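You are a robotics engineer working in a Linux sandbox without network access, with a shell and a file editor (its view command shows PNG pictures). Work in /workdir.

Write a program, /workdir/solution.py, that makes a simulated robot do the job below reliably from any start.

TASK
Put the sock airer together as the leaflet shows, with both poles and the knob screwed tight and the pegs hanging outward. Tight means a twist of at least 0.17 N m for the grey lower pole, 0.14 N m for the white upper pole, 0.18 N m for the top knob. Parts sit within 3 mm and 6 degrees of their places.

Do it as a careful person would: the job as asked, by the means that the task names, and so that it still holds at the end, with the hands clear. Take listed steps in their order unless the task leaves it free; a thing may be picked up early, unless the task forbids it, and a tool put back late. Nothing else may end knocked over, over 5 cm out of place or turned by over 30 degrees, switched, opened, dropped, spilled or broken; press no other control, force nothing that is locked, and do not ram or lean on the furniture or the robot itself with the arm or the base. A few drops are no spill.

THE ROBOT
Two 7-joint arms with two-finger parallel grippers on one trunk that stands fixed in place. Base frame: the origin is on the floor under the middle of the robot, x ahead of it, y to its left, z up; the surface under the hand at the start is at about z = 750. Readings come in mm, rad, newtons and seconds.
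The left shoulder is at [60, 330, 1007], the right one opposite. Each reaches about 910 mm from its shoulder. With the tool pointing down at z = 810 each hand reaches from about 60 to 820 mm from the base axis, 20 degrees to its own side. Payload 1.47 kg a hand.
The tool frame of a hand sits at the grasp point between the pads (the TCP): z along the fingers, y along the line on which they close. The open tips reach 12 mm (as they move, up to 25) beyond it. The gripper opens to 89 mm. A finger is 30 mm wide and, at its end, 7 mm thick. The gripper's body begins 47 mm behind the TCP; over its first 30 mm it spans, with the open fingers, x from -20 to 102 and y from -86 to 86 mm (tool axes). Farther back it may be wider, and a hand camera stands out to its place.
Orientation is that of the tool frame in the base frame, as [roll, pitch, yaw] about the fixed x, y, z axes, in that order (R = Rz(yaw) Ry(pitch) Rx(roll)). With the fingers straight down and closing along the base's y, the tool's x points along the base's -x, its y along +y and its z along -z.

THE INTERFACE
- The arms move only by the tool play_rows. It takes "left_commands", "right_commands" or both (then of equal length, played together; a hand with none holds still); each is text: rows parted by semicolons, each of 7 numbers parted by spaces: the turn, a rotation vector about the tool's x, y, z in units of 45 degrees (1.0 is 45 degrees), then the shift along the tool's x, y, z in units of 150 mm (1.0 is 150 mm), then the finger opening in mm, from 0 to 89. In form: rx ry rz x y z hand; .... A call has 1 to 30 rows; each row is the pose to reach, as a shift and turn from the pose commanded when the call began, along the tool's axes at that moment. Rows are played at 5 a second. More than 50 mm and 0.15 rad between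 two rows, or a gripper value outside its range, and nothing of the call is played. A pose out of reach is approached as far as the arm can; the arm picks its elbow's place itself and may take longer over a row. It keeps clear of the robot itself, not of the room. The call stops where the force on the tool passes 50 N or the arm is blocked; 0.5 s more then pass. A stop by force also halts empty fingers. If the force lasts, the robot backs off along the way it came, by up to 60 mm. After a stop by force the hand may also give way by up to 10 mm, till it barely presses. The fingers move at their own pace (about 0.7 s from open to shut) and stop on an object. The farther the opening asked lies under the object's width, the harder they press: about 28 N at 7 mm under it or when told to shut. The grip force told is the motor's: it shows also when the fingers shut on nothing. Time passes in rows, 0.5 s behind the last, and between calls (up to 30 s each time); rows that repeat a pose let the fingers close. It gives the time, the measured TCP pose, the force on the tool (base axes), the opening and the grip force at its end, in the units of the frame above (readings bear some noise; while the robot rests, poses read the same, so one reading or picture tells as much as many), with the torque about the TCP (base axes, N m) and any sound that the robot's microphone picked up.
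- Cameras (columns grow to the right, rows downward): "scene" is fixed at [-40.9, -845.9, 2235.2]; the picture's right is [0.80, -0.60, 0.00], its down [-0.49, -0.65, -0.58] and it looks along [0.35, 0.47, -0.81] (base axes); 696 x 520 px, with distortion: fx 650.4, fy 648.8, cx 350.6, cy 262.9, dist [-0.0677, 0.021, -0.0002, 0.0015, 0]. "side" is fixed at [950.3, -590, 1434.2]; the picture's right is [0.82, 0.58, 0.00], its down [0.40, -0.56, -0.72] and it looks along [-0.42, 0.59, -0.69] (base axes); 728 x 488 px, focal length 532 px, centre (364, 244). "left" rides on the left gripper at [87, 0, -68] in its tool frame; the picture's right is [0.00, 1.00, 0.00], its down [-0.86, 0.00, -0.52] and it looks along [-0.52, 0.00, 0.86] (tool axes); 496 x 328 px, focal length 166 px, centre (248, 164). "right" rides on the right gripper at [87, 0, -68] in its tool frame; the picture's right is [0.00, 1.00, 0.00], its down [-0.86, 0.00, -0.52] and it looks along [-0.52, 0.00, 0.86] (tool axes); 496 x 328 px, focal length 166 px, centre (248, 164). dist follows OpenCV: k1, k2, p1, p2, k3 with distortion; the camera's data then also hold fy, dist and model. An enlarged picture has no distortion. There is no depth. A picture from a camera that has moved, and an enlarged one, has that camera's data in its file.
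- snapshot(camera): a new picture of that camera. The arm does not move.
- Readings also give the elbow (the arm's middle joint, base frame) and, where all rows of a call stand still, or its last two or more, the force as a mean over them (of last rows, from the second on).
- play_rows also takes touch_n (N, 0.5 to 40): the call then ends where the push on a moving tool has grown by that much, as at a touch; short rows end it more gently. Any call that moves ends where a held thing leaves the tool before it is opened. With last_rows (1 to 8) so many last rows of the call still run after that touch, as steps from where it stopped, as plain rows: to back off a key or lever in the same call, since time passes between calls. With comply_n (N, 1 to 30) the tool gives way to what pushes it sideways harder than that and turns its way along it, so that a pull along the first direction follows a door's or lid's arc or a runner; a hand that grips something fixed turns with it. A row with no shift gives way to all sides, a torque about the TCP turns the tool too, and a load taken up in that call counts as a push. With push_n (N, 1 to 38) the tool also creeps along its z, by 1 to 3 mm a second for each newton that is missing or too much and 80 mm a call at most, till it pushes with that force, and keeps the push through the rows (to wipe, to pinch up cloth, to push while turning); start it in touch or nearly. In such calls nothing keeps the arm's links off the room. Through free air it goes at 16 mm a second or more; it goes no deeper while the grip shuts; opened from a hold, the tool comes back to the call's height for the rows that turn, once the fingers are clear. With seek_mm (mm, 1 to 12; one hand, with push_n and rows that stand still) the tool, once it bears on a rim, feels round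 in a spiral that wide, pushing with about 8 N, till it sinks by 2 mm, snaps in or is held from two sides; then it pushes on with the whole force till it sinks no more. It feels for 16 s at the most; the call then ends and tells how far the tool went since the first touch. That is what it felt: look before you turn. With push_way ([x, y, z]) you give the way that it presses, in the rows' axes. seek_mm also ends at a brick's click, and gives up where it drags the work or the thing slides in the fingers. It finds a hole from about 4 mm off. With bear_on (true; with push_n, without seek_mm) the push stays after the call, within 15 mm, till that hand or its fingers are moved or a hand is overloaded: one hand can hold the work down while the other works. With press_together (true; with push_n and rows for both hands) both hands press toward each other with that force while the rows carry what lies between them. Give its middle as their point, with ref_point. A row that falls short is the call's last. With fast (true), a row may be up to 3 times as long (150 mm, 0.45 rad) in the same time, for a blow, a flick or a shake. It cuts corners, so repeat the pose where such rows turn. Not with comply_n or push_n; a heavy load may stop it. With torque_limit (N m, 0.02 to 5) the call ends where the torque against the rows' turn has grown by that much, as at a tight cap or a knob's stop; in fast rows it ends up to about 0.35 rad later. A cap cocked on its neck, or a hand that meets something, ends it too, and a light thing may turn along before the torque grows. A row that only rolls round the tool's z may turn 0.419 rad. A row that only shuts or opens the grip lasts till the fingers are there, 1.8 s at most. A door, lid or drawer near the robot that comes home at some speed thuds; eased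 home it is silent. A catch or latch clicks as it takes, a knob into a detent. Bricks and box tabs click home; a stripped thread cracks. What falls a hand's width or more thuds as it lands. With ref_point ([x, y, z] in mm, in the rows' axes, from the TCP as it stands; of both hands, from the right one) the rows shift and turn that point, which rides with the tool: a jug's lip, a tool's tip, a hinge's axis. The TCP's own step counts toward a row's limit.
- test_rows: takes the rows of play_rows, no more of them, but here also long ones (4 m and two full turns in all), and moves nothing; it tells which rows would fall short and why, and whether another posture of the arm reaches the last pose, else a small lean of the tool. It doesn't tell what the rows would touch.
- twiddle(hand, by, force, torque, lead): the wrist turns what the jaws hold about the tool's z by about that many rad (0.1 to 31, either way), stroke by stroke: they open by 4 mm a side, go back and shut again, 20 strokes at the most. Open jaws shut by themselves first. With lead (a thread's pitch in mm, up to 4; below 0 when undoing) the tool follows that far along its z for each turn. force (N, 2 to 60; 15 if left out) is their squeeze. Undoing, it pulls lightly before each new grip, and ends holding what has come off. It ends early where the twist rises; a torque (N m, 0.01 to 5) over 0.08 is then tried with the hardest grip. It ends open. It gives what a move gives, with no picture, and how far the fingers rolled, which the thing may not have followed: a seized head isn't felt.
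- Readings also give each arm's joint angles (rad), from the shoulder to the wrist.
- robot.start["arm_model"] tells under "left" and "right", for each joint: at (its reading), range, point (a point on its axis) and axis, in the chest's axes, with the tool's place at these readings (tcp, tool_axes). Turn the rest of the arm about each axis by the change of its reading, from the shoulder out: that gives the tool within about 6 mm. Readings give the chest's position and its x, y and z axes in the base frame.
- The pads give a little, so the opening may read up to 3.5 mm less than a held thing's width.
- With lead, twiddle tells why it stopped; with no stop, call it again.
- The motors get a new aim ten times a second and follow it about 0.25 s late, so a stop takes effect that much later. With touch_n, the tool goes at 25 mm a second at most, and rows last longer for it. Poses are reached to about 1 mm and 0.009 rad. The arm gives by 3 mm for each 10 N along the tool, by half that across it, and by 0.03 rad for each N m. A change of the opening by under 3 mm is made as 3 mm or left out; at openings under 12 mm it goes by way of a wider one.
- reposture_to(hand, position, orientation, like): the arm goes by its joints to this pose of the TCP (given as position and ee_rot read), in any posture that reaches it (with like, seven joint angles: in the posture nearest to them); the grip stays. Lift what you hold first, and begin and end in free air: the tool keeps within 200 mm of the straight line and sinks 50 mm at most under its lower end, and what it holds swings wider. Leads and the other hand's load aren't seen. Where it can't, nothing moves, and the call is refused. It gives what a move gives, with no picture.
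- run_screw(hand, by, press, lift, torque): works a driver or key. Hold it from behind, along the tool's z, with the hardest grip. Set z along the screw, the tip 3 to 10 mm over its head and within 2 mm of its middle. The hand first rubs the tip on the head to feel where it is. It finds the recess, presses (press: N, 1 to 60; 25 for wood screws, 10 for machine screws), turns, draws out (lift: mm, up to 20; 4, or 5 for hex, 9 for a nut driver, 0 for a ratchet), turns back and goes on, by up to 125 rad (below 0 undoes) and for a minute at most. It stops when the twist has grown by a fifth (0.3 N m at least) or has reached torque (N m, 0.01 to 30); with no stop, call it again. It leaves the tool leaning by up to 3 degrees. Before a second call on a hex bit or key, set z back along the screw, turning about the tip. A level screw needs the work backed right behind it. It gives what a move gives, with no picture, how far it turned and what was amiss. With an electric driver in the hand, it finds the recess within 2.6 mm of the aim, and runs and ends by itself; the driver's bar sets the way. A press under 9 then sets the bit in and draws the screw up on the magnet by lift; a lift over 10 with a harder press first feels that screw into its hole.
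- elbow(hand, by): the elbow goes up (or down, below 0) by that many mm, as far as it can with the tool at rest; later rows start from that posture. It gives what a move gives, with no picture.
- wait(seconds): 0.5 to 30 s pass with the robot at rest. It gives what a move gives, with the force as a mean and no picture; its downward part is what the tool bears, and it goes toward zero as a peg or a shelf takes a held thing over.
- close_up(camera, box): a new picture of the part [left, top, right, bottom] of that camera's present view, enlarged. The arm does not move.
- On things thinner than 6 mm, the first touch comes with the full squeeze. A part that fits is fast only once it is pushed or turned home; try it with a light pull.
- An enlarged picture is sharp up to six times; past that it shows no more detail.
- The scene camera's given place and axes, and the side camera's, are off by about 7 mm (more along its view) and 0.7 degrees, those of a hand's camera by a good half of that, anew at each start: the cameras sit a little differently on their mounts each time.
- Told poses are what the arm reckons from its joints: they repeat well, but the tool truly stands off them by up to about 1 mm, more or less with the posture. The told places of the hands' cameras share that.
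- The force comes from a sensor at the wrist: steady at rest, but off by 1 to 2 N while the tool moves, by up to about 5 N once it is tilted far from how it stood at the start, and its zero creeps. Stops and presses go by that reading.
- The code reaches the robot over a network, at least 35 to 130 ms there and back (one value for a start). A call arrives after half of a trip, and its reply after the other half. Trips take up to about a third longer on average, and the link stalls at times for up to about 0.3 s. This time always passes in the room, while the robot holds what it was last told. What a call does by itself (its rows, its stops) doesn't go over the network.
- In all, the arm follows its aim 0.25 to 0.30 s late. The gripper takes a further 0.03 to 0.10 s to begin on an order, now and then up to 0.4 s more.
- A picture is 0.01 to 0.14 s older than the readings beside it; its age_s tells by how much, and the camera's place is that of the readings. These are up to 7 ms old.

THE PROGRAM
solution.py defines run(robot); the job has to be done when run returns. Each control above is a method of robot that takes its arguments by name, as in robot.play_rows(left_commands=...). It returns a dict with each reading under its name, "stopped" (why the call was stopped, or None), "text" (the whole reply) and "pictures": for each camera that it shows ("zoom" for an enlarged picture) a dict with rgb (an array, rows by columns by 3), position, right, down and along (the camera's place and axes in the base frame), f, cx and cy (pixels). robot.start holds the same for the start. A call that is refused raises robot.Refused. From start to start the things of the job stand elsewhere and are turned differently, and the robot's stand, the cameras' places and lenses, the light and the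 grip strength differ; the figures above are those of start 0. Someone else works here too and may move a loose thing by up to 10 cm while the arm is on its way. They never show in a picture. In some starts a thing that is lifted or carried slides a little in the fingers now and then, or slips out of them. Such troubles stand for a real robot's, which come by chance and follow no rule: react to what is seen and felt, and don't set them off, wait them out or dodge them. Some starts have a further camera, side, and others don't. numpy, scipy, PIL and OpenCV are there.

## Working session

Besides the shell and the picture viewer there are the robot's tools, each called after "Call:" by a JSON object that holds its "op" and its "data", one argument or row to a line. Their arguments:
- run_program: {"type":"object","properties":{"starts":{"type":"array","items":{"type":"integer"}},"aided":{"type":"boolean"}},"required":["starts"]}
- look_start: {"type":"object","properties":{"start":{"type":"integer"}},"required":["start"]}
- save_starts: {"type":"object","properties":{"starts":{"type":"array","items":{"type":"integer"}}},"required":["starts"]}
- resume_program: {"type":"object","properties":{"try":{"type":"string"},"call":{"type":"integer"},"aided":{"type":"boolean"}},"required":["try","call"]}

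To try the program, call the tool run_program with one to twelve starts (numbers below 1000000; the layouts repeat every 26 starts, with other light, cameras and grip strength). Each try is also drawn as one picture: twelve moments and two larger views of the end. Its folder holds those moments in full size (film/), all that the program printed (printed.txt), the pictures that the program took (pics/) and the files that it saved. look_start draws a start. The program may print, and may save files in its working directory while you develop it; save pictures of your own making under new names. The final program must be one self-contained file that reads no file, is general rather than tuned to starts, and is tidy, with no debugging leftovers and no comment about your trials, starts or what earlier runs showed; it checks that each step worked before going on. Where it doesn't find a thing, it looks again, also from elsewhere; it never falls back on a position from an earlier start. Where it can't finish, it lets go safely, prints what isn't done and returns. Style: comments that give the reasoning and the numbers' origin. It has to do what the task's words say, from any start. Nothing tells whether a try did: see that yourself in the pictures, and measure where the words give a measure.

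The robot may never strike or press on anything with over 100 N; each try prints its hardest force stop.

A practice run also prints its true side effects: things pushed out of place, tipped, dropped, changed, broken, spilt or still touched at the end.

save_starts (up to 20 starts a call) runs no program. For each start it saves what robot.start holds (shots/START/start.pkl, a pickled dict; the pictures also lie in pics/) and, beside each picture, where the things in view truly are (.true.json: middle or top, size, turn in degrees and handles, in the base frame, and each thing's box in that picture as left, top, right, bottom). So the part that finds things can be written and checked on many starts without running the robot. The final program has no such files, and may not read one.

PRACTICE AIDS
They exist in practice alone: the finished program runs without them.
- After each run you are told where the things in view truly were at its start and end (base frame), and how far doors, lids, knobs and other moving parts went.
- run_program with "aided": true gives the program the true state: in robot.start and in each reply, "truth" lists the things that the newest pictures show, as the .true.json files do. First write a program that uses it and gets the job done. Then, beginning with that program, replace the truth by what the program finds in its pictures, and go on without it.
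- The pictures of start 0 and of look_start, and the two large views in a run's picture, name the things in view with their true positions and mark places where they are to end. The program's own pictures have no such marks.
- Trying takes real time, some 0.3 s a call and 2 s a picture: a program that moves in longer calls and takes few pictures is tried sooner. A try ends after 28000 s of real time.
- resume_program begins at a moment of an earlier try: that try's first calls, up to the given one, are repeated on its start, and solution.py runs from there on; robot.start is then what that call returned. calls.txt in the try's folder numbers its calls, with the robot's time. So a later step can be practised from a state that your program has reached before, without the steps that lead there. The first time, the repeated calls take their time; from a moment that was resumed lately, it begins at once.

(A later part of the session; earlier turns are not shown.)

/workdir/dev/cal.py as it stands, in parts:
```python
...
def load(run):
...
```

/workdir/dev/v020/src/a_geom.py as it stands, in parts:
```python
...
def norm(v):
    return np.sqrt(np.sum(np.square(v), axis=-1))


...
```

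Call:
{"op": "run_program", "data": {
  "starts": [189,190,191,192,193,194,195,196,197,198,199,200],
  "aided": false
}}

```text
start 189: the program ran to its end; ended at 2012 s after 1236 calls; force stops 0; side effects: none; picture: runs/020_start189/film.png
truly, at the start (base frame, mm): airer foot middle [724.0, 111.0, 767.0], turned 106.0 degrees; drip dish middle [758.0, 411.0, 767.0], turned -130.0 degrees; slotted hub middle [577.0, 484.0, 772.0], turned 95.0 degrees; lock disc middle [527.0, 250.0, 766.0], turned 67.0 degrees; airer arm middle [500.0, -121.0, 781.0], turned -90.0 degrees; hanging peg middle [482.0, -203.0, 764.0], turned -174.0 degrees; airer arm middle [550.0, -121.0, 781.0], turned -90.0 degrees; hanging peg middle [471.0, -330.0, 758.0], turned -8.0 degrees; airer arm middle [600.0, -121.0, 781.0], turned -90.0 degrees; hanging peg middle [537.0, -337.0, 758.0], turned 106.0 degrees; airer arm middle [650.0, -121.0, 781.0], turned -90.0 degrees; hanging peg middle [746.0, -296.0, 765.0], turned 157.0 degrees; airer arm middle [700.0, -121.0, 781.0], turned -90.0 degrees; hanging peg middle [789.0, -251.0, 764.0], turned -57.0 degrees; airer arm middle [750.0, -121.0, 781.0], turned -90.0 degrees; hanging peg middle [847.0, -243.0, 758.0], turned 150.0 degrees
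truly, at the end (base frame, mm): airer foot middle [516.0, 51.0, 767.0], turned 109.0 degrees; drip dish middle [516.0, 51.0, 775.0], turned 169.0 degrees; slotted hub middle [516.0, 51.0, 919.0], turned 35.0 degrees; lock disc middle [517.0, 51.0, 943.0], turned 20.0 degrees; airer arm middle [583.0, 21.0, 928.0], turned -25.0 degrees; hanging peg middle [528.0, -75.0, 923.0], turned -85.0 degrees; airer arm middle [510.0, 124.0, 928.0], turned 95.0 degrees; hanging peg middle [413.0, -21.0, 923.0], turned -145.0 degrees; airer arm middle [457.0, 9.0, 928.0], turned -145.0 degrees; hanging peg middle [402.0, 105.0, 923.0], turned 155.0 degrees; airer arm middle [523.0, -21.0, 928.0], turned -85.0 degrees; hanging peg middle [620.0, 124.0, 923.0], turned 35.0 degrees; airer arm middle [576.0, 93.0, 929.0], turned 35.0 degrees; hanging peg middle [631.0, -2.0, 923.0], turned -25.0 degrees; airer arm middle [450.0, 82.0, 928.0], turned 155.0 degrees; hanging peg middle [505.0, 177.0, 923.0], turned 95.0 degrees
The airer is put together.

start 190: the program ran to its end; ended at 1889 s after 1172 calls; force stops 0; side effects: none; picture: runs/020_start190/film.png
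truly, at the start (base frame, mm): airer foot middle [652.0, 82.0, 767.0], turned -57.0 degrees; drip dish middle [646.0, 393.0, 767.0], turned 90.0 degrees; slotted hub middle [446.0, 461.0, 772.0], turned 110.0 degrees; lock disc middle [419.0, 263.0, 766.0], turned 65.0 degrees; airer arm middle [453.0, -127.0, 781.0], turned -92.0 degrees; hanging peg middle [438.0, -343.0, 758.0], turned 101.0 degrees; airer arm middle [503.0, -128.0, 781.0], turned -92.0 degrees; hanging peg middle [564.0, -238.0, 791.0], turned 31.0 degrees; airer arm middle [553.0, -130.0, 781.0], turned -92.0 degrees; hanging peg middle [408.0, -252.0, 763.0], turned -95.0 degrees; airer arm middle [603.0, -131.0, 781.0], turned -92.0 degrees; hanging peg middle [660.0, -343.0, 758.0], turned 135.0 degrees; airer arm middle [653.0, -132.0, 781.0], turned -92.0 degrees; hanging peg middle [754.0, -152.0, 762.0], turned -35.0 degrees; airer arm middle [703.0, -134.0, 781.0], turned -92.0 degrees; hanging peg middle [784.0, -232.0, 758.0], turned -5.0 degrees
truly, at the end (base frame, mm): airer foot middle [471.0, 26.0, 767.0], turned -52.0 degrees; drip dish middle [471.0, 26.0, 775.0], turned -11.0 degrees; slotted hub middle [471.0, 27.0, 919.0], turned 54.0 degrees; lock disc middle [471.0, 27.0, 943.0], turned 36.0 degrees; airer arm middle [513.0, 86.0, 929.0], turned 54.0 degrees; hanging peg middle [345.0, 39.0, 923.0], turned 174.0 degrees; airer arm middle [500.0, -40.0, 928.0], turned -66.0 degrees; hanging peg middle [545.0, 129.0, 923.0], turned 54.0 degrees; airer arm middle [428.0, -33.0, 928.0], turned -126.0 degrees; hanging peg middle [522.0, -89.0, 923.0], turned -66.0 degrees; airer arm middle [441.0, 93.0, 929.0], turned 114.0 degrees; hanging peg middle [419.0, 142.0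, 923.0], turned 114.0 degrees; airer arm middle [543.0, 19.0, 928.0], turned -6.0 degrees; hanging peg middle [397.0, -76.0, 923.0], turned -126.0 degrees; airer arm middle [398.0, 34.0, 928.0], turned 174.0 degrees; hanging peg middle [596.0, 13.0, 923.0], turned -6.0 degrees
The airer is put together.

start 191: the program ran to its end; ended at 1875 s after 1139 calls; force stops 0; side effects: none; picture: runs/020_start191/film.png
truly, at the start (base frame, mm): airer foot middle [652.0, -147.0, 767.0], turned -95.0 degrees; drip dish middle [654.0, 180.0, 767.0], turned 87.0 degrees; slotted hub middle [425.0, 215.0, 772.0], turned -26.0 degrees; lock disc middle [408.0, 45.0, 766.0], turned 0.0 degrees; airer arm middle [450.0, -321.0, 781.0], turned -90.0 degrees; hanging peg middle [695.0, -490.0, 764.0], turned -90.0 degrees; airer arm middle [500.0, -321.0, 781.0], turned -90.0 degrees; hanging peg middle [607.0, -486.0, 764.0], turned 180.0 degrees; airer arm middle [550.0, -321.0, 781.0], turned -90.0 degrees; hanging peg middle [453.0, -495.0, 764.0], turned 73.0 degrees; airer arm middle [600.0, -321.0, 781.0], turned -90.0 degrees; hanging peg middle [645.0, -502.0, 764.0], turned -157.0 degrees; airer arm middle [650.0, -321.0, 781.0], turned -90.0 degrees; hanging peg middle [750.0, -375.0, 760.0], turned -13.0 degrees; airer arm middle [700.0, -321.0, 781.0], turned -90.0 degrees; hanging peg middle [772.0, -408.0, 756.0], turned -37.0 degrees
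truly, at the end (base frame, mm): airer foot middle [465.0, -160.0, 767.0], turned -103.0 degrees; drip dish middle [466.0, -160.0, 775.0], turned 46.0 degrees; slotted hub middle [466.0, -160.0, 919.0], turned -58.0 degrees; lock disc middle [465.0, -160.0, 943.0], turned -20.0 degrees; airer arm middle [499.0, -95.0, 928.0], turned 62.0 degrees; hanging peg middle [533.0, -267.0, 923.0], turned -58.0 degrees; airer arm middle [505.0, -221.0, 929.0], turned -58.0 degrees; hanging peg middle [339.0, -164.0, 923.0], turned -178.0 degrees; airer arm middle [427.0, -99.0, 928.0], turned 122.0 degrees; hanging peg middle [407.0, -272.0, 923.0], turned -118.0 degrees; airer arm middle [393.0, -163.0, 928.0], turned -178.0 degrees; hanging peg middle [398.0, -53.0, 923.0], turned 122.0 degrees; airer arm middle [539.0, -157.0, 929.0], turned 2.0 degrees; hanging peg middle [524.0, -48.0, 923.0], turned 62.0 degrees; airer arm middle [432.0, -224.0, 928.0], turned -118.0 degrees; hanging peg middle [592.0, -155.0, 923.0], turned 2.0 degrees
The airer is put together.

start 192: the program ran to its end; ended at 1875 s after 1177 calls; force stops 0; side effects: none; picture: runs/020_start192/film.png
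truly, at the start (base frame, mm): airer foot middle [556.0, 1.0, 767.0], turned 98.0 degrees; drip dish middle [593.0, 320.0, 767.0], turned 92.0 degrees; slotted hub middle [470.0, 321.0, 772.0], turned 92.0 degrees; lock disc middle [385.0, 150.0, 766.0], turned 165.0 degrees; airer arm middle [402.0, -228.0, 781.0], turned -90.0 degrees; hanging peg middle [604.0, -406.0, 763.0], turned -63.0 degrees; airer arm middle [452.0, -228.0, 781.0], turned -90.0 degrees; hanging peg middle [417.0, -407.0, 762.0], turned 18.0 degrees; airer arm middle [502.0, -228.0, 781.0], turned -90.0 degrees; hanging peg middle [508.0, -395.0, 764.0], turned 74.0 degrees; airer arm middle [552.0, -228.0, 781.0], turned -90.0 degrees; hanging peg middle [408.0, -319.0, 764.0], turned 136.0 degrees; airer arm middle [602.0, -228.0, 781.0], turned -90.0 degrees; hanging peg middle [705.0, -303.0, 762.0], turned -36.0 degrees; airer arm middle [652.0, -228.0, 781.0], turned -90.0 degrees; hanging peg middle [753.0, -302.0, 758.0], turned 129.0 degrees
truly, at the end (base frame, mm): airer foot middle [419.0, -58.0, 767.0], turned 95.0 degrees; drip dish middle [418.0, -58.0, 775.0], turned -8.0 degrees; slotted hub middle [418.0, -58.0, 919.0], turned 61.0 degrees; lock disc middle [418.0, -58.0, 943.0], turned 142.0 degrees; airer arm middle [491.0, -57.0, 928.0], turned 1.0 degrees; hanging peg middle [545.0, -56.0, 923.0], turned 1.0 degrees; airer arm middle [382.0, 4.0, 929.0], turned 121.0 degrees; hanging peg middle [483.0, -167.0, 923.0], turned -59.0 degrees; airer arm middle [456.0, -121.0, 929.0], turned -59.0 degrees; hanging peg middle [354.0, 51.0, 923.0], turned 121.0 degrees; airer arm middle [383.0, -122.0, 929.0], turned -119.0 degrees; hanging peg middle [357.0, -169.0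, 923.0], turned -119.0 degrees; airer arm middle [454.0, 5.0, 929.0], turned 61.0 degrees; hanging peg middle [292.0, -59.0, 923.0], turned -179.0 degrees; airer arm middle [346.0, -59.0, 929.0], turned -179.0 degrees; hanging peg middle [480.0, 52.0, 923.0], turned 61.0 degrees
The airer is put together.

start 193: the program ran to its end; ended at 1911 s after 1214 calls; force stops 0; side effects: none; picture: runs/020_start193/film.png
truly, at the start (base frame, mm): airer foot middle [638.0, -13.0, 767.0], turned -40.0 degrees; drip dish middle [700.0, 343.0, 767.0], turned -177.0 degrees; slotted hub middle [439.0, 257.0, 772.0], turned 5.0 degrees; lock disc middle [470.0, 149.0, 766.0], turned -170.0 degrees; airer arm middle [450.0, -221.0, 781.0], turned -90.0 degrees; hanging peg middle [432.0, -413.0, 763.0], turned -126.0 degrees; airer arm middle [500.0, -221.0, 781.0], turned -90.0 degrees; hanging peg middle [549.0, -434.0, 758.0], turned 126.0 degrees; airer arm middle [550.0, -221.0, 781.0], turned -90.0 degrees; hanging peg middle [429.0, -364.0, 764.0], turned -79.0 degrees; airer arm middle [600.0, -221.0, 781.0], turned -90.0 degrees; hanging peg middle [581.0, -377.0, 764.0], turned 50.0 degrees; airer arm middle [650.0, -221.0, 781.0], turned -90.0 degrees; hanging peg middle [750.0, -315.0, 758.0], turned -155.0 degrees; airer arm middle [700.0, -221.0, 781.0], turned -90.0 degrees; hanging peg middle [778.0, -276.0, 758.0], turned -54.0 degrees
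truly, at the end (base frame, mm): airer foot middle [465.0, -60.0, 767.0], turned -34.0 degrees; drip dish middle [465.0, -61.0, 775.0], turned 103.0 degrees; slotted hub middle [466.0, -60.0, 919.0], turned -22.0 degrees; lock disc middle [466.0, -61.0, 943.0], turned 165.0 degrees; airer arm middle [533.0, -88.0, 928.0], turned -22.0 degrees; hanging peg middle [348.0, -13.0, 923.0], turned 158.0 degrees; airer arm middle [455.0, 12.0, 929.0], turned 98.0 degrees; hanging peg middle [583.0, -108.0, 923.0], turned -22.0 degrees; airer arm middle [408.0, -105.0, 928.0], turned -142.0 degrees; hanging peg middle [483.0, -186.0, 923.0], turned -82.0 degrees; airer arm middle [523.0, -16.0, 928.0], turned 38.0 degrees; hanging peg middle [366.0, -139.0, 923.0], turned -142.0 degrees; airer arm middle [476.0, -133.0, 928.0], turned -82.0 degrees; hanging peg middle [448.0, 65.0, 923.0], turned 98.0 degrees; airer arm middle [398.0, -33.0, 929.0], turned 158.0 degrees; hanging peg middle [566.0, 17.0, 923.0], turned 38.0 degrees
The airer is put together.

start 194: the program ran to its end; ended at 1883 s after 1182 calls; force stops 0; side effects: none; picture: runs/020_start194/film.png
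truly, at the start (base frame, mm): airer foot middle [550.0, -73.0, 767.0], turned 26.0 degrees; drip dish middle [674.0, 291.0, 767.0], turned 84.0 degrees; slotted hub middle [490.0, 260.0, 772.0], turned 90.0 degrees; lock disc middle [353.0, 158.0, 764.0], turned 73.0 degrees; airer arm middle [400.0, -271.0, 781.0], turned -90.0 degrees; hanging peg middle [380.0, -403.0, 764.0], turned -112.0 degrees; airer arm middle [450.0, -271.0, 781.0], turned -90.0 degrees; hanging peg middle [638.0, -516.0, 756.0], turned 170.0 degrees; airer arm middle [500.0, -271.0, 781.0], turned -90.0 degrees; hanging peg middle [391.0, -497.0, 756.0], turned -140.0 degrees; airer arm middle [550.0, -271.0, 781.0], turned -90.0 degrees; hanging peg middle [558.0, -460.0, 763.0], turned -90.0 degrees; airer arm middle [600.0, -271.0, 781.0], turned -90.0 degrees; hanging peg middle [624.0, -434.0, 764.0], turned 149.0 degrees; airer arm middle [650.0, -271.0, 781.0], turned -90.0 degrees; hanging peg middle [724.0, -400.0, 758.0], turned -158.0 degrees
truly, at the end (base frame, mm): airer foot middle [446.0, -34.0, 767.0], turned 24.0 degrees; drip dish middle [446.0, -34.0, 775.0], turned 4.0 degrees; slotted hub middle [445.0, -34.0, 919.0], turned 58.0 degrees; lock disc middle [446.0, -34.0, 943.0], turned 68.0 degrees; airer arm middle [411.0, 31.0, 929.0], turned 118.0 degrees; hanging peg middle [379.0, -141.0, 923.0], turned -122.0 degrees; airer arm middle [518.0, -36.0, 929.0], turned -2.0 degrees; hanging peg middle [513.0, 74.0, 923.0], turned 58.0 degrees; airer arm middle [480.0, -98.0, 928.0], turned -62.0 degrees; hanging peg middle [387.0, 78.0, 923.0], turned 118.0 degrees; airer arm middle [407.0, -95.0, 928.0], turned -122.0 degrees; hanging peg middle [505.0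, -145.0, 923.0], turned -62.0 degrees; airer arm middle [484.0, 28.0, 929.0], turned 58.0 degrees; hanging peg middle [572.0, -37.0, 923.0], turned -2.0 degrees; airer arm middle [373.0, -31.0, 929.0], turned 178.0 degrees; hanging peg middle [319.0, -30.0, 923.0], turned 178.0 degrees
The airer is put together.

start 195: the program ran to its end; ended at 1962 s after 1208 calls; force stops 0; side effects: none; picture: runs/020_start195/film.png
truly, at the start (base frame, mm): airer foot middle [676.0, -19.0, 767.0], turned -107.0 degrees; drip dish middle [704.0, 336.0, 767.0], turned 1.0 degrees; slotted hub middle [559.0, 357.0, 772.0], turned 145.0 degrees; lock disc middle [460.0, 242.0, 766.0], turned -12.0 degrees; airer arm middle [500.0, -221.0, 781.0], turned -90.0 degrees; hanging peg middle [565.0, -314.0, 764.0], turned -97.0 degrees; airer arm middle [550.0, -221.0, 781.0], turned -90.0 degrees; hanging peg middle [556.0, -423.0, 758.0], turned -172.0 degrees; airer arm middle [600.0, -221.0, 781.0], turned -90.0 degrees; hanging peg middle [440.0, -336.0, 764.0], turned 0.0 degrees; airer arm middle [650.0, -221.0, 781.0], turned -90.0 degrees; hanging peg middle [645.0, -444.0, 758.0], turned 126.0 degrees; airer arm middle [700.0, -221.0, 781.0], turned -90.0 degrees; hanging peg middle [826.0, -338.0, 758.0], turned -176.0 degrees; airer arm middle [750.0, -221.0, 781.0], turned -90.0 degrees; hanging peg middle [838.0, -283.0, 758.0], turned 93.0 degrees
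truly, at the end (base frame, mm): airer foot middle [518.0, -10.0, 767.0], turned -112.0 degrees; drip dish middle [518.0, -9.0, 775.0], turned -79.0 degrees; slotted hub middle [518.0, -10.0, 919.0], turned 91.0 degrees; lock disc middle [518.0, -10.0, 943.0], turned -44.0 degrees; airer arm middle [582.0, -45.0, 929.0], turned -29.0 degrees; hanging peg middle [409.0, -75.0, 923.0], turned -149.0 degrees; airer arm middle [517.0, 63.0, 928.0], turned 91.0 degrees; hanging peg middle [520.0, -136.0, 923.0], turned -89.0 degrees; airer arm middle [455.0, -47.0, 929.0], turned -149.0 degrees; hanging peg middle [516.0, 117.0, 923.0], turned 91.0 degrees; airer arm middle [580.0, 28.0, 928.0], turned 31.0 degrees; hanging peg middle [628.0, -72.0, 923.0], turned -29.0 degrees; airer arm middle [454.0, 26.0, 928.0], turned 151.0 degrees; hanging peg middle [627.0, 55.0, 923.0], turned 31.0 degrees; airer arm middle [519.0, -83.0, 929.0], turned -89.0 degrees; hanging peg middle [408.0, 52.0, 923.0], turned 151.0 degrees
The airer is put together.

start 196: the program ran to its end; ended at 1870 s after 1187 calls; force stops 0; side effects: none; picture: runs/020_start196/film.png
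truly, at the start (base frame, mm): airer foot middle [655.0, -42.0, 767.0], turned -53.0 degrees; drip dish middle [758.0, 287.0, 765.0], turned 46.0 degrees; slotted hub middle [442.0, 283.0, 772.0], turned -46.0 degrees; lock disc middle [465.0, 160.0, 766.0], turned 90.0 degrees; airer arm middle [450.0, -271.0, 781.0], turned -90.0 degrees; hanging peg middle [451.0, -443.0, 764.0], turned 74.0 degrees; airer arm middle [500.0, -271.0, 781.0], turned -90.0 degrees; hanging peg middle [389.0, -195.0, 756.0], turned -27.0 degrees; airer arm middle [550.0, -271.0, 781.0], turned -90.0 degrees; hanging peg middle [647.0, -440.0, 764.0], turned -15.0 degrees; airer arm middle [600.0, -271.0, 781.0], turned -90.0 degrees; hanging peg middle [409.0, -269.0, 762.0], turned 153.0 degrees; airer arm middle [650.0, -271.0, 781.0], turned -90.0 degrees; hanging peg middle [773.0, -294.0, 758.0], turned -158.0 degrees; airer arm middle [700.0, -271.0, 781.0], turned -90.0 degrees; hanging peg middle [773.0, -394.0, 758.0], turned -117.0 degrees
truly, at the end (base frame, mm): airer foot middle [536.0, -83.0, 767.0], turned -51.0 degrees; drip dish middle [537.0, -84.0, 775.0], turned -15.0 degrees; slotted hub middle [537.0, -83.0, 919.0], turned -79.0 degrees; lock disc middle [537.0, -84.0, 943.0], turned 69.0 degrees; airer arm middle [592.0, -36.0, 928.0], turned 41.0 degrees; hanging peg middle [632.0, -1.0, 923.0], turned 41.0 degrees; airer arm middle [523.0, -12.0, 929.0], turned 101.0 degrees; hanging peg middle [441.0, -166.0, 923.0], turned -139.0 degrees; airer arm middle [606.0, -107.0, 928.0], turned -19.0 degrees; hanging peg middle [513.0, 41.0, 923.0], turned 101.0 degrees; airer arm middle [481.0, -131.0, 928.0], turned -139.0 degrees; hanging peg middle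 [417.0, -42.0, 923.0], turned 161.0 degrees; airer arm middle [551.0, -155.0, 928.0], turned -79.0 degrees; hanging peg middle [560.0, -207.0, 923.0], turned -79.0 degrees; airer arm middle [468.0, -59.0, 929.0], turned 161.0 degrees; hanging peg middle [656.0, -124.0, 923.0], turned -19.0 degrees
The airer is put together.

start 197: the program ran to its end; ended at 1942 s after 1151 calls; force stops 0; side effects: none; picture: runs/020_start197/film.png
truly, at the start (base frame, mm): airer foot middle [655.0, 86.0, 767.0], turned 76.0 degrees; drip dish middle [718.0, 420.0, 767.0], turned 30.0 degrees; slotted hub middle [572.0, 477.0, 772.0], turned -93.0 degrees; lock disc middle [416.0, 319.0, 766.0], turned 87.0 degrees; airer arm middle [450.0, -121.0, 781.0], turned -90.0 degrees; hanging peg middle [601.0, -276.0, 764.0], turned -5.0 degrees; airer arm middle [500.0, -121.0, 781.0], turned -90.0 degrees; hanging peg middle [589.0, -225.0, 790.0], turned 81.0 degrees; airer arm middle [550.0, -121.0, 781.0], turned -90.0 degrees; hanging peg middle [574.0, -305.0, 771.0], turned -168.0 degrees; airer arm middle [600.0, -121.0, 781.0], turned -90.0 degrees; hanging peg middle [500.0, -325.0, 758.0], turned -173.0 degrees; airer arm middle [650.0, -121.0, 781.0], turned -90.0 degrees; hanging peg middle [737.0, -202.0, 763.0], turned 2.0 degrees; airer arm middle [700.0, -121.0, 781.0], turned -90.0 degrees; hanging peg middle [791.0, -237.0, 758.0], turned -114.0 degrees
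truly, at the end (base frame, mm): airer foot middle [467.0, 34.0, 767.0], turned 67.0 degrees; drip dish middle [467.0, 34.0, 775.0], turned -49.0 degrees; slotted hub middle [468.0, 34.0, 919.0], turned -142.0 degrees; lock disc middle [467.0, 34.0, 943.0], turned 42.0 degrees; airer arm middle [525.0, 79.0, 929.0], turned 38.0 degrees; hanging peg middle [368.0, -44.0, 923.0], turned -142.0 degrees; airer arm middle [400.0, 61.0, 928.0], turned 158.0 degrees; hanging peg middle [485.0, -91.0, 923.0], turned -82.0 degrees; airer arm middle [535.0, 8.0, 928.0], turned -22.0 degrees; hanging peg middle [568.0, 112.0, 923.0], turned 38.0 degrees; airer arm middle [478.0, -38.0, 928.0], turned -82.0 degrees; hanging peg middle [585.0, -12.0, 923.0], turned -22.0 degrees; airer arm middle [457.0, 106.0, 928.0], turned 99.0 degrees; hanging peg middle [350.0, 81.0, 923.0], turned 158.0 degrees; airer arm middle [410.0, -11.0, 928.0], turned -142.0 degrees; hanging peg middle [449.0, 159.0, 923.0], turned 99.0 degrees
The airer is put together.

start 198: the program ran to its end; ended at 2028 s after 1247 calls; force stops 0; side effects: none; picture: runs/020_start198/film.png
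truly, at the start (base frame, mm): airer foot middle [687.0, -109.0, 767.0], turned 78.0 degrees; drip dish middle [788.0, 221.0, 767.0], turned 168.0 degrees; slotted hub middle [538.0, 275.0, 772.0], turned 160.0 degrees; lock disc middle [490.0, 75.0, 766.0], turned 139.0 degrees; airer arm middle [500.0, -321.0, 781.0], turned -90.0 degrees; hanging peg middle [657.0, -476.0, 764.0], turned -133.0 degrees; airer arm middle [550.0, -321.0, 781.0], turned -90.0 degrees; hanging peg middle [710.0, -485.0, 764.0], turned -47.0 degrees; airer arm middle [600.0, -321.0, 781.0], turned -90.0 degrees; hanging peg middle [548.0, -482.0, 764.0], turned 59.0 degrees; airer arm middle [650.0, -321.0, 781.0], turned -90.0 degrees; hanging peg middle [487.0, -506.0, 763.0], turned -106.0 degrees; airer arm middle [700.0, -321.0, 781.0], turned -90.0 degrees; hanging peg middle [722.0, -406.0, 764.0], turned 84.0 degrees; airer arm middle [750.0, -321.0, 781.0], turned -90.0 degrees; hanging peg middle [831.0, -436.0, 758.0], turned -136.0 degrees
truly, at the end (base frame, mm): airer foot middle [516.0, -139.0, 767.0], turned 71.0 degrees; drip dish middle [516.0, -140.0, 775.0], turned 108.0 degrees; slotted hub middle [517.0, -139.0, 919.0], turned 126.0 degrees; lock disc middle [517.0, -139.0, 943.0], turned 22.0 degrees; airer arm middle [546.0, -73.0, 929.0], turned 66.0 degrees; hanging peg middle [442.0, -37.0, 923.0], turned 126.0 degrees; airer arm middle [559.0, -198.0, 928.0], turned -54.0 degrees; hanging peg middle [591.0, -242.0, 923.0], turned -54.0 degrees; airer arm middle [474.0, -81.0, 928.0], turned 126.0 degrees; hanging peg middle [568.0, -24.0, 923.0], turned 66.0 degrees; airer arm middle [444.0, -148.0, 928.0], turned -174.0 degrees; hanging peg middle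 [466.0, -256.0, 923.0], turned -114.0 degrees; airer arm middle [589.0, -132.0, 928.0], turned 6.0 degrees; hanging peg middle [391.0, -153.0, 923.0], turned -174.0 degrees; airer arm middle [488.0, -206.0, 928.0], turned -114.0 degrees; hanging peg middle [643.0, -127.0, 923.0], turned 6.0 degrees
The airer is put together.

start 199: the program ran to its end; ended at 1828 s after 1164 calls; force stops 0; side effects: none; picture: runs/020_start199/film.png
truly, at the start (base frame, mm): airer foot middle [697.0, -62.0, 767.0], turned -127.0 degrees; drip dish middle [693.0, 287.0, 767.0], turned 94.0 degrees; slotted hub middle [535.0, 295.0, 772.0], turned -138.0 degrees; lock disc middle [491.0, 173.0, 766.0], turned 23.0 degrees; airer arm middle [503.0, -267.0, 781.0], turned -89.0 degrees; hanging peg middle [584.0, -473.0, 756.0], turned 85.0 degrees; airer arm middle [553.0, -266.0, 781.0], turned -89.0 degrees; hanging peg middle [491.0, -363.0, 764.0], turned -92.0 degrees; airer arm middle [603.0, -265.0, 781.0], turned -89.0 degrees; hanging peg middle [643.0, -448.0, 764.0], turned 150.0 degrees; airer arm middle [653.0, -264.0, 781.0], turned -89.0 degrees; hanging peg middle [506.0, -429.0, 764.0], turned -39.0 degrees; airer arm middle [703.0, -263.0, 781.0], turned -89.0 degrees; hanging peg middle [839.0, -368.0, 758.0], turned 74.0 degrees; airer arm middle [753.0, -262.0, 781.0], turned -89.0 degrees; hanging peg middle [748.0, -336.0, 764.0], turned -67.0 degrees
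truly, at the end (base frame, mm): airer foot middle [520.0, -43.0, 767.0], turned -136.0 degrees; drip dish middle [520.0, -43.0, 775.0], turned -6.0 degrees; slotted hub middle [520.0, -42.0, 919.0], turned -179.0 degrees; lock disc middle [520.0, -43.0, 943.0], turned 1.0 degrees; airer arm middle [555.0, 22.0, 928.0], turned 62.0 degrees; hanging peg middle [585.0, -151.0, 923.0], turned -59.0 degrees; airer arm middle [558.0, -105.0, 928.0], turned -59.0 degrees; hanging peg middle [394.0, -45.0, 923.0], turned -179.0 degrees; airer arm middle [482.0, 20.0, 928.0], turned 121.0 degrees; hanging peg middle [580.0, 69.0, 923.0], turned 62.0 degrees; airer arm middle [447.0, -44.0, 928.0], turned -179.0 degrees; hanging peg middle [460.0, -154.0, 923.0], turned -119.0 degrees; airer arm middle [593.0, -41.0, 929.0], turned 1.0 degrees; hanging peg middle [647.0, -40.0, 923.0], turned 1.0 degrees; airer arm middle [485.0, -106.0, 928.0], turned -119.0 degrees; hanging peg middle [454.0, 66.0, 923.0], turned 121.0 degrees
The airer is put together.

start 200: the program ran to its end; ended at 1952 s after 1226 calls; force stops 0; side effects: none; picture: runs/020_start200/film.png
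truly, at the start (base frame, mm): airer foot middle [640.0, 92.0, 767.0], turned -73.0 degrees; drip dish middle [763.0, 383.0, 767.0], turned -11.0 degrees; slotted hub middle [572.0, 419.0, 772.0], turned -9.0 degrees; lock disc middle [455.0, 351.0, 764.0], turned 129.0 degrees; airer arm middle [500.0, -121.0, 781.0], turned -90.0 degrees; hanging peg middle [641.0, -290.0, 764.0], turned -60.0 degrees; airer arm middle [550.0, -121.0, 781.0], turned -90.0 degrees; hanging peg middle [508.0, -273.0, 764.0], turned 103.0 degrees; airer arm middle [600.0, -121.0, 781.0], turned -90.0 degrees; hanging peg middle [602.0, -288.0, 764.0], turned 158.0 degrees; airer arm middle [650.0, -121.0, 781.0], turned -90.0 degrees; hanging peg middle [568.0, -333.0, 758.0], turned 31.0 degrees; airer arm middle [700.0, -121.0, 781.0], turned -90.0 degrees; hanging peg middle [783.0, -207.0, 763.0], turned 4.0 degrees; airer arm middle [750.0, -121.0, 781.0], turned -90.0 degrees; hanging peg middle [822.0, -261.0, 756.0], turned -125.0 degrees
truly, at the end (base frame, mm): airer foot middle [518.0, 31.0, 767.0], turned -77.0 degrees; drip dish middle [518.0, 31.0, 775.0], turned -92.0 degrees; slotted hub middle [519.0, 31.0, 919.0], turned -62.0 degrees; lock disc middle [518.0, 31.0, 943.0], turned 86.0 degrees; airer arm middle [557.0, 93.0, 929.0], turned 59.0 degrees; hanging peg middle [452.0, -76.0, 923.0], turned -122.0 degrees; airer arm middle [553.0, -33.0, 928.0], turned -62.0 degrees; hanging peg middle [392.0, 36.0, 923.0], turned 178.0 degrees; airer arm middle [485.0, 96.0, 929.0], turned 118.0 degrees; hanging peg middle [578.0, -81.0, 923.0], turned -62.0 degrees; airer arm middle [480.0, -31.0, 928.0], turned -122.0 degrees; hanging peg middle [460.0, 143.0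, 923.0], turned 118.0 degrees; airer arm middle [592.0, 29.0, 928.0], turned -2.0 degrees; hanging peg middle [645.0, 27.0, 923.0], turned -2.0 degrees; airer arm middle [446.0, 34.0, 928.0], turned 178.0 degrees; hanging peg middle [586.0, 139.0, 923.0], turned 59.0 degrees
The airer is put together.
```

```bash
cd /workdir; ls runs/020_start189 runs/020_start189/film; head -c 700 runs/020_start189/calls.txt; echo; grep -i twiddle runs/020_start189/calls.txt | cut -c1-400; for r in runs/020_*; do echo "$r twiddles $(grep -ci twiddle $r/calls.txt) thud $(grep -ci thud $r/calls.txt) crack $(grep -ci crack $r/calls.txt) left $(grep -ciE 'left the|slipp|leaves' $r/calls.txt)"; done
```

```text
runs/020_start189:
calls.txt
film
film.png
pics
printed.txt
solution.py

runs/020_start189/film:
00_0s.png
01_51s.png
02_84s.png
03_138s.png
04_254s.png
05_386s.png
06_657s.png
07_902s.png
08_1115s.png
09_1437s.png
10_1679s.png
11_2012s.png
1 1.0 s play_rows
2 3.4 s reposture_to
3 5.7 s reposture_to
4 6.6 s play_rows
5 8.3 s reposture_to
6 10.1 s reposture_to
7 11.8 s reposture_to
8 13.7 s reposture_to
9 15.5 s reposture_to
10 16.6 s wait
11 16.7 s snapshot
12 16.8 s snapshot
13 18.6 s reposture_to
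14 20.4 s reposture_to
15 21.5 s wait
16 21.6 s snapshot
17 21.8 s snapshot
18 26.5 s reposture_to
19 27.9 s reposture_to
20 29.0 s wait
21 29.1 s close_up
22 29.2 s close_up
23 30.4 s reposture_to
24 32.7 s reposture_to
25 34.9 s reposture_to
26 37.1 s reposture_to
27 39.3 s reposture_to
28 40.3 s reposture_to
29 41.4 s wait
30 41.5 s close_up
31 41.6 s close_up
32 44.3 s reposture_to
33 45.3 s reposture_to
34 46.4 s wait
35 46.5 s 
289 453.2 s twiddle
290 489.6 s twiddle
344 621.8 s twiddle
345 657.3 s twiddle
801 1339.7 s twiddle
802 1402.7 s twiddle
803 1436.7 s twiddle
1228 2003.7 s twiddle
runs/020_start189 twiddles 8 thud 0 crack 0 left 0
runs/020_start190 twiddles 8 thud 0 crack 0 left 0
runs/020_start191 twiddles 8 thud 0 crack 0 left 0
runs/020_start192 twiddles 8 thud 0 crack 0 left 0
runs/020_start193 twiddles 8 thud 0 crack 0 left 0
runs/020_start194 twiddles 8 thud 0 crack 0 left 0
runs/020_start195 twiddles 8 thud 0 crack 0 left 0
runs/020_start196 twiddles 8 thud 0 crack 0 left 0
runs/020_start197 twiddles 8 thud 0 crack 0 left 0
runs/020_start198 twiddles 8 thud 0 crack 0 left 0
runs/020_start199 twiddles 8 thud 0 crack 0 left 0
runs/020_start200 twiddles 8 thud 0 crack 0 left 0
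```

View /workdir/runs/020_start198/film.png

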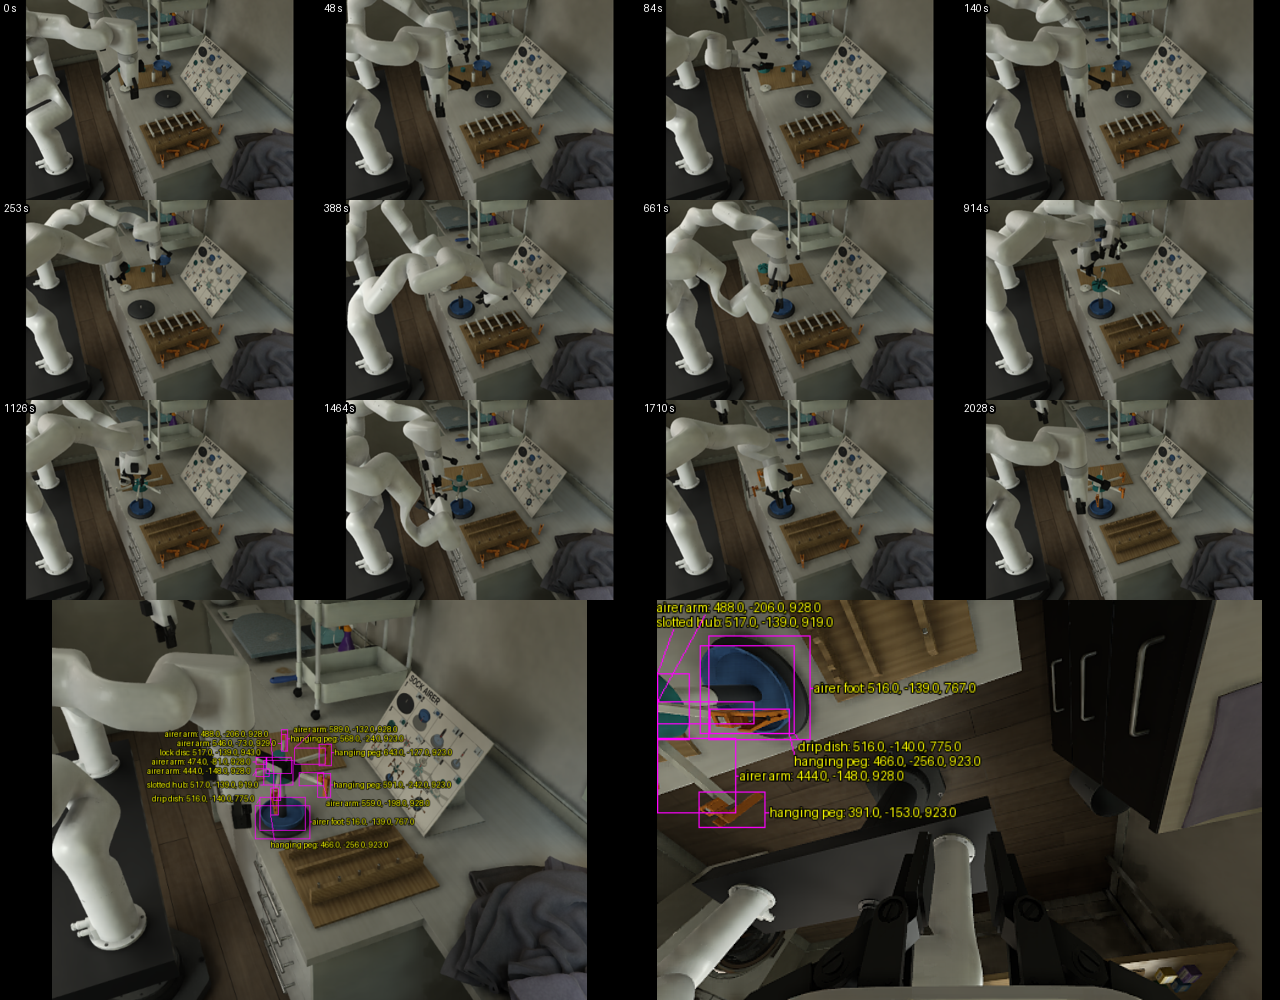

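```bash
cd /workdir; ls runs/020_start189/pics | tail -4; cat $(ls runs/020_start189/pics/*.json | tail -1) | tr -d ' \n' | cut -c1-400; echo; cat > /tmp/t8.py <<'E'
import glob,json,cv2,numpy as np
ims=[]
for r in sorted(glob.glob('/workdir/runs/020_*')):
    P=sorted(glob.glob(r+'/pics/*.png')); row=[]
    for p in P[-2:]:
        im=cv2.resize(cv2.imread(p),(330,218)); im=(255*(im/255)**.7).astype('uint8'); row.append(im)
    im=np.hstack(row); cv2.putText(im,r[-3:]+' n=%d'%len(P),(5,18),0,.6,(0,255,255),2); ims.append(im)
cv2.imwrite('/workdir/pics/a.png',np.vstack([np.hstack(ims[i:i+3]) for i in range(0,12,3)]))
E
python /tmp/t8.py
```

```text
993_zoom.json
993_zoom.png
994_zoom.json
994_zoom.png
{"position":[419.0,-235.5,1028.9],"right":[0.8645,-0.1735,-0.4718],"down":[-0.5027,-0.2933,-0.8132],"along":[0.0028,0.9402,-0.3408],"f":698.1,"cx":210.2,"cy":88.3,"age_s":0.079}
```

View /workdir/pics/a.png

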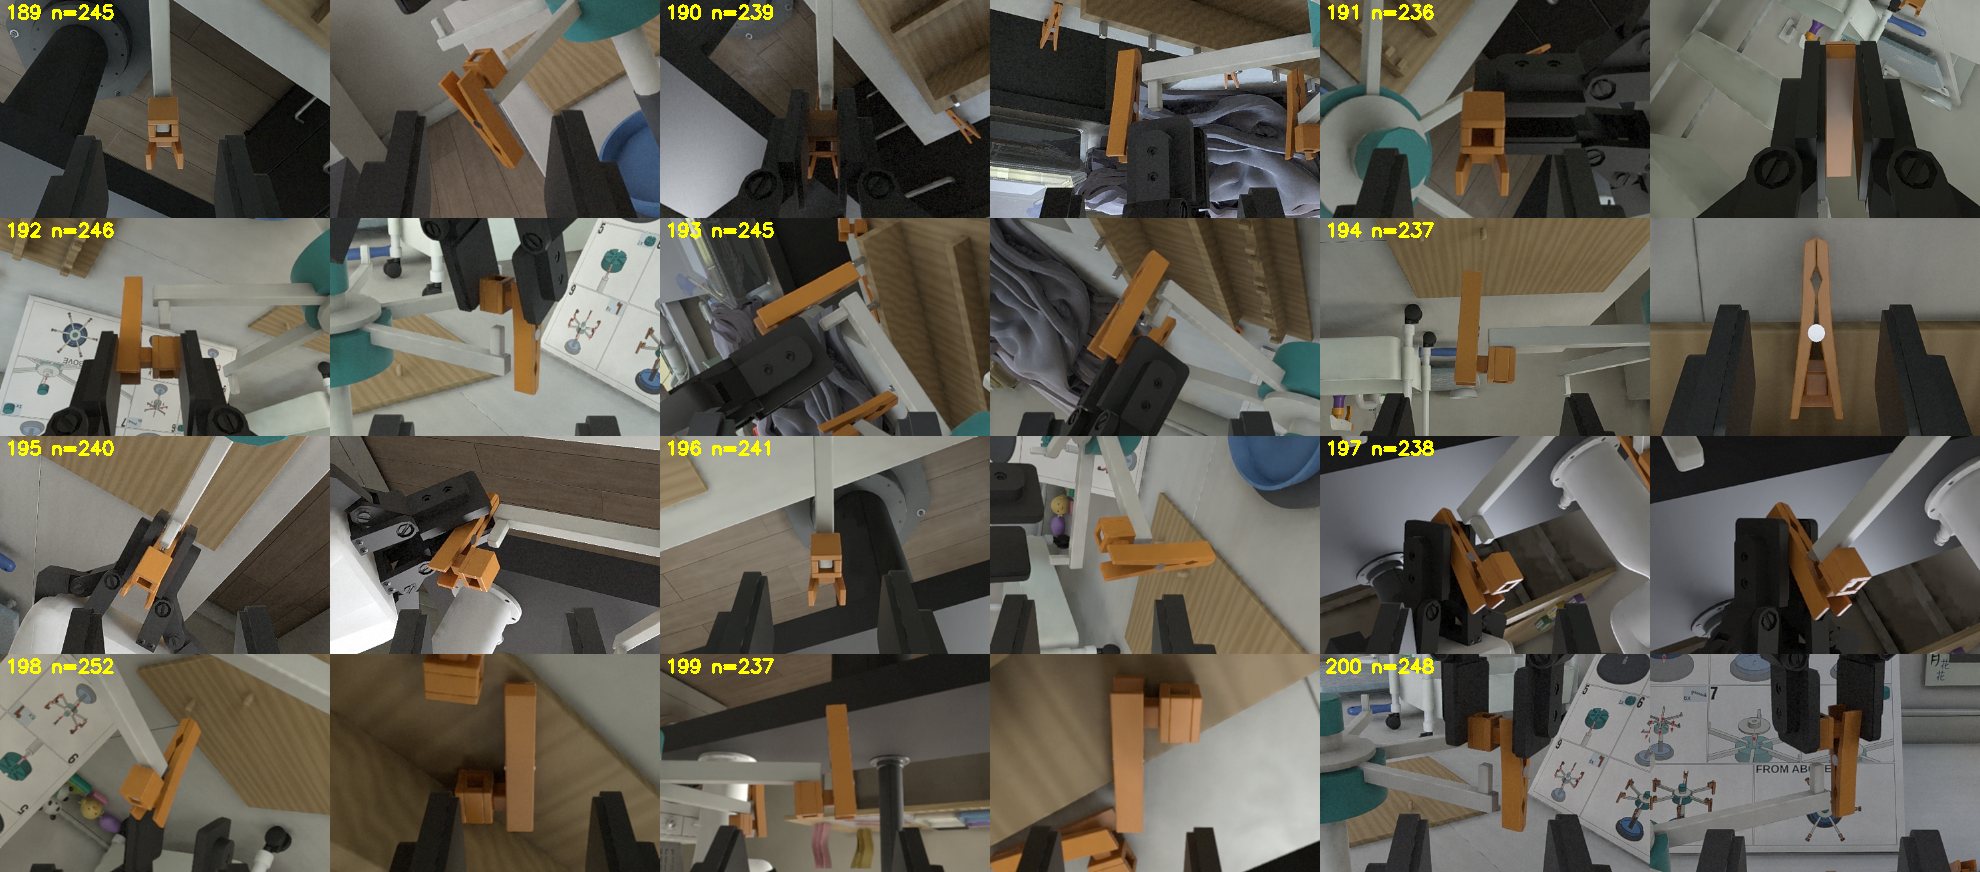

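```bash
cd /workdir; cat > dev/ends.py <<'E'
"""python dev/ends.py RUN: last two pictures of each try, and the looks at table spots after the survey"""
import glob,json,cv2,sys,os,numpy as np
ims=[]; num=lambda p:int(os.path.basename(p).split('_')[0])
for r in sorted(glob.glob(f'/workdir/runs/{sys.argv[1]}_*')):
    P=sorted(glob.glob(r+'/pics/*.png'),key=num)
    im=np.hstack([(255*(cv2.resize(cv2.imread(p),(300,198))/255)**.7).astype('uint8') for p in P[-2:]]); cv2.putText(im,r[-3:],(5,18),0,.6,(0,255,255),2); ims.append(im)
    S=[]
    for p in P[54:]:
        d=json.load(open(p[:-3]+'json')); h,w=cv2.imread(p).shape[:2]
        ray=np.array(d['along'])+np.array(d['right'])*(w/2-d['cx'])/d['f']+np.array(d['down'])*(h/2-d['cy'])/d['f']; e=np.array(d['position'])
        S.append((num(p),e,(e+ray*(765-e[2])/ray[2])[:2]))
    print(r[-3:],[(a[0],a[2].round().tolist()) for a,b in zip(S,S[1:]) if np.linalg.norm(a[2]-b[2])<12 and np.linalg.norm(a[1]-b[1])>30])
cv2.imwrite('/workdir/pics/a.png',np.vstack([np.hstack(ims[i:i+3]) for i in range(0,12,3)]))
E
python dev/ends.py 020
```

```text
189 [(174, [799.0, -264.0]), (180, [799.0, -263.0]), (203, [528.0, 52.0]), (254, [510.0, 60.0]), (1187, [824.0, -222.0]), (1193, [824.0, -225.0]), (1210, [845.0, -187.0]), (1226, [886.0, -221.0])]
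190 []
191 []
192 [(198, [389.0, 154.0]), (202, [390.0, 153.0]), (222, [414.0, -72.0]), (226, [422.0, -67.0])]
193 [(204, [462.0, -60.0]), (208, [459.0, -65.0]), (614, [650.0, -214.0]), (617, [649.0, -223.0])]
194 [(177, [734.0, 214.0]), (196, [438.0, -39.0]), (200, [447.0, -40.0]), (948, [625.0, -436.0])]
195 [(198, [512.0, -12.0]), (1026, [544.0, -424.0]), (1030, [553.0, -424.0]), (1033, [556.0, -425.0])]
196 [(186, [782.0, 150.0]), (190, [789.0, 152.0]), (193, [790.0, 156.0]), (210, [533.0, -81.0])]
197 [(923, [571.0, -301.0]), (926, [571.0, -301.0])]
198 [(171, [704.0, -485.0]), (175, [703.0, -485.0]), (192, [513.0, -137.0]), (195, [509.0, -140.0]), (920, [547.0, -475.0]), (924, [547.0, -478.0]), (1003, [654.0, -472.0]), (1007, [654.0, -472.0])]
199 [(173, [644.0, -442.0]), (177, [642.0, -441.0]), (194, [519.0, -43.0]), (197, [525.0, -44.0]), (943, [501.0, -429.0])]
200 [(187, [603.0, -290.0]), (192, [603.0, -291.0]), (213, [518.0, 37.0]), (216, [524.0, 43.0]), (1017, [644.0, -291.0])]
```

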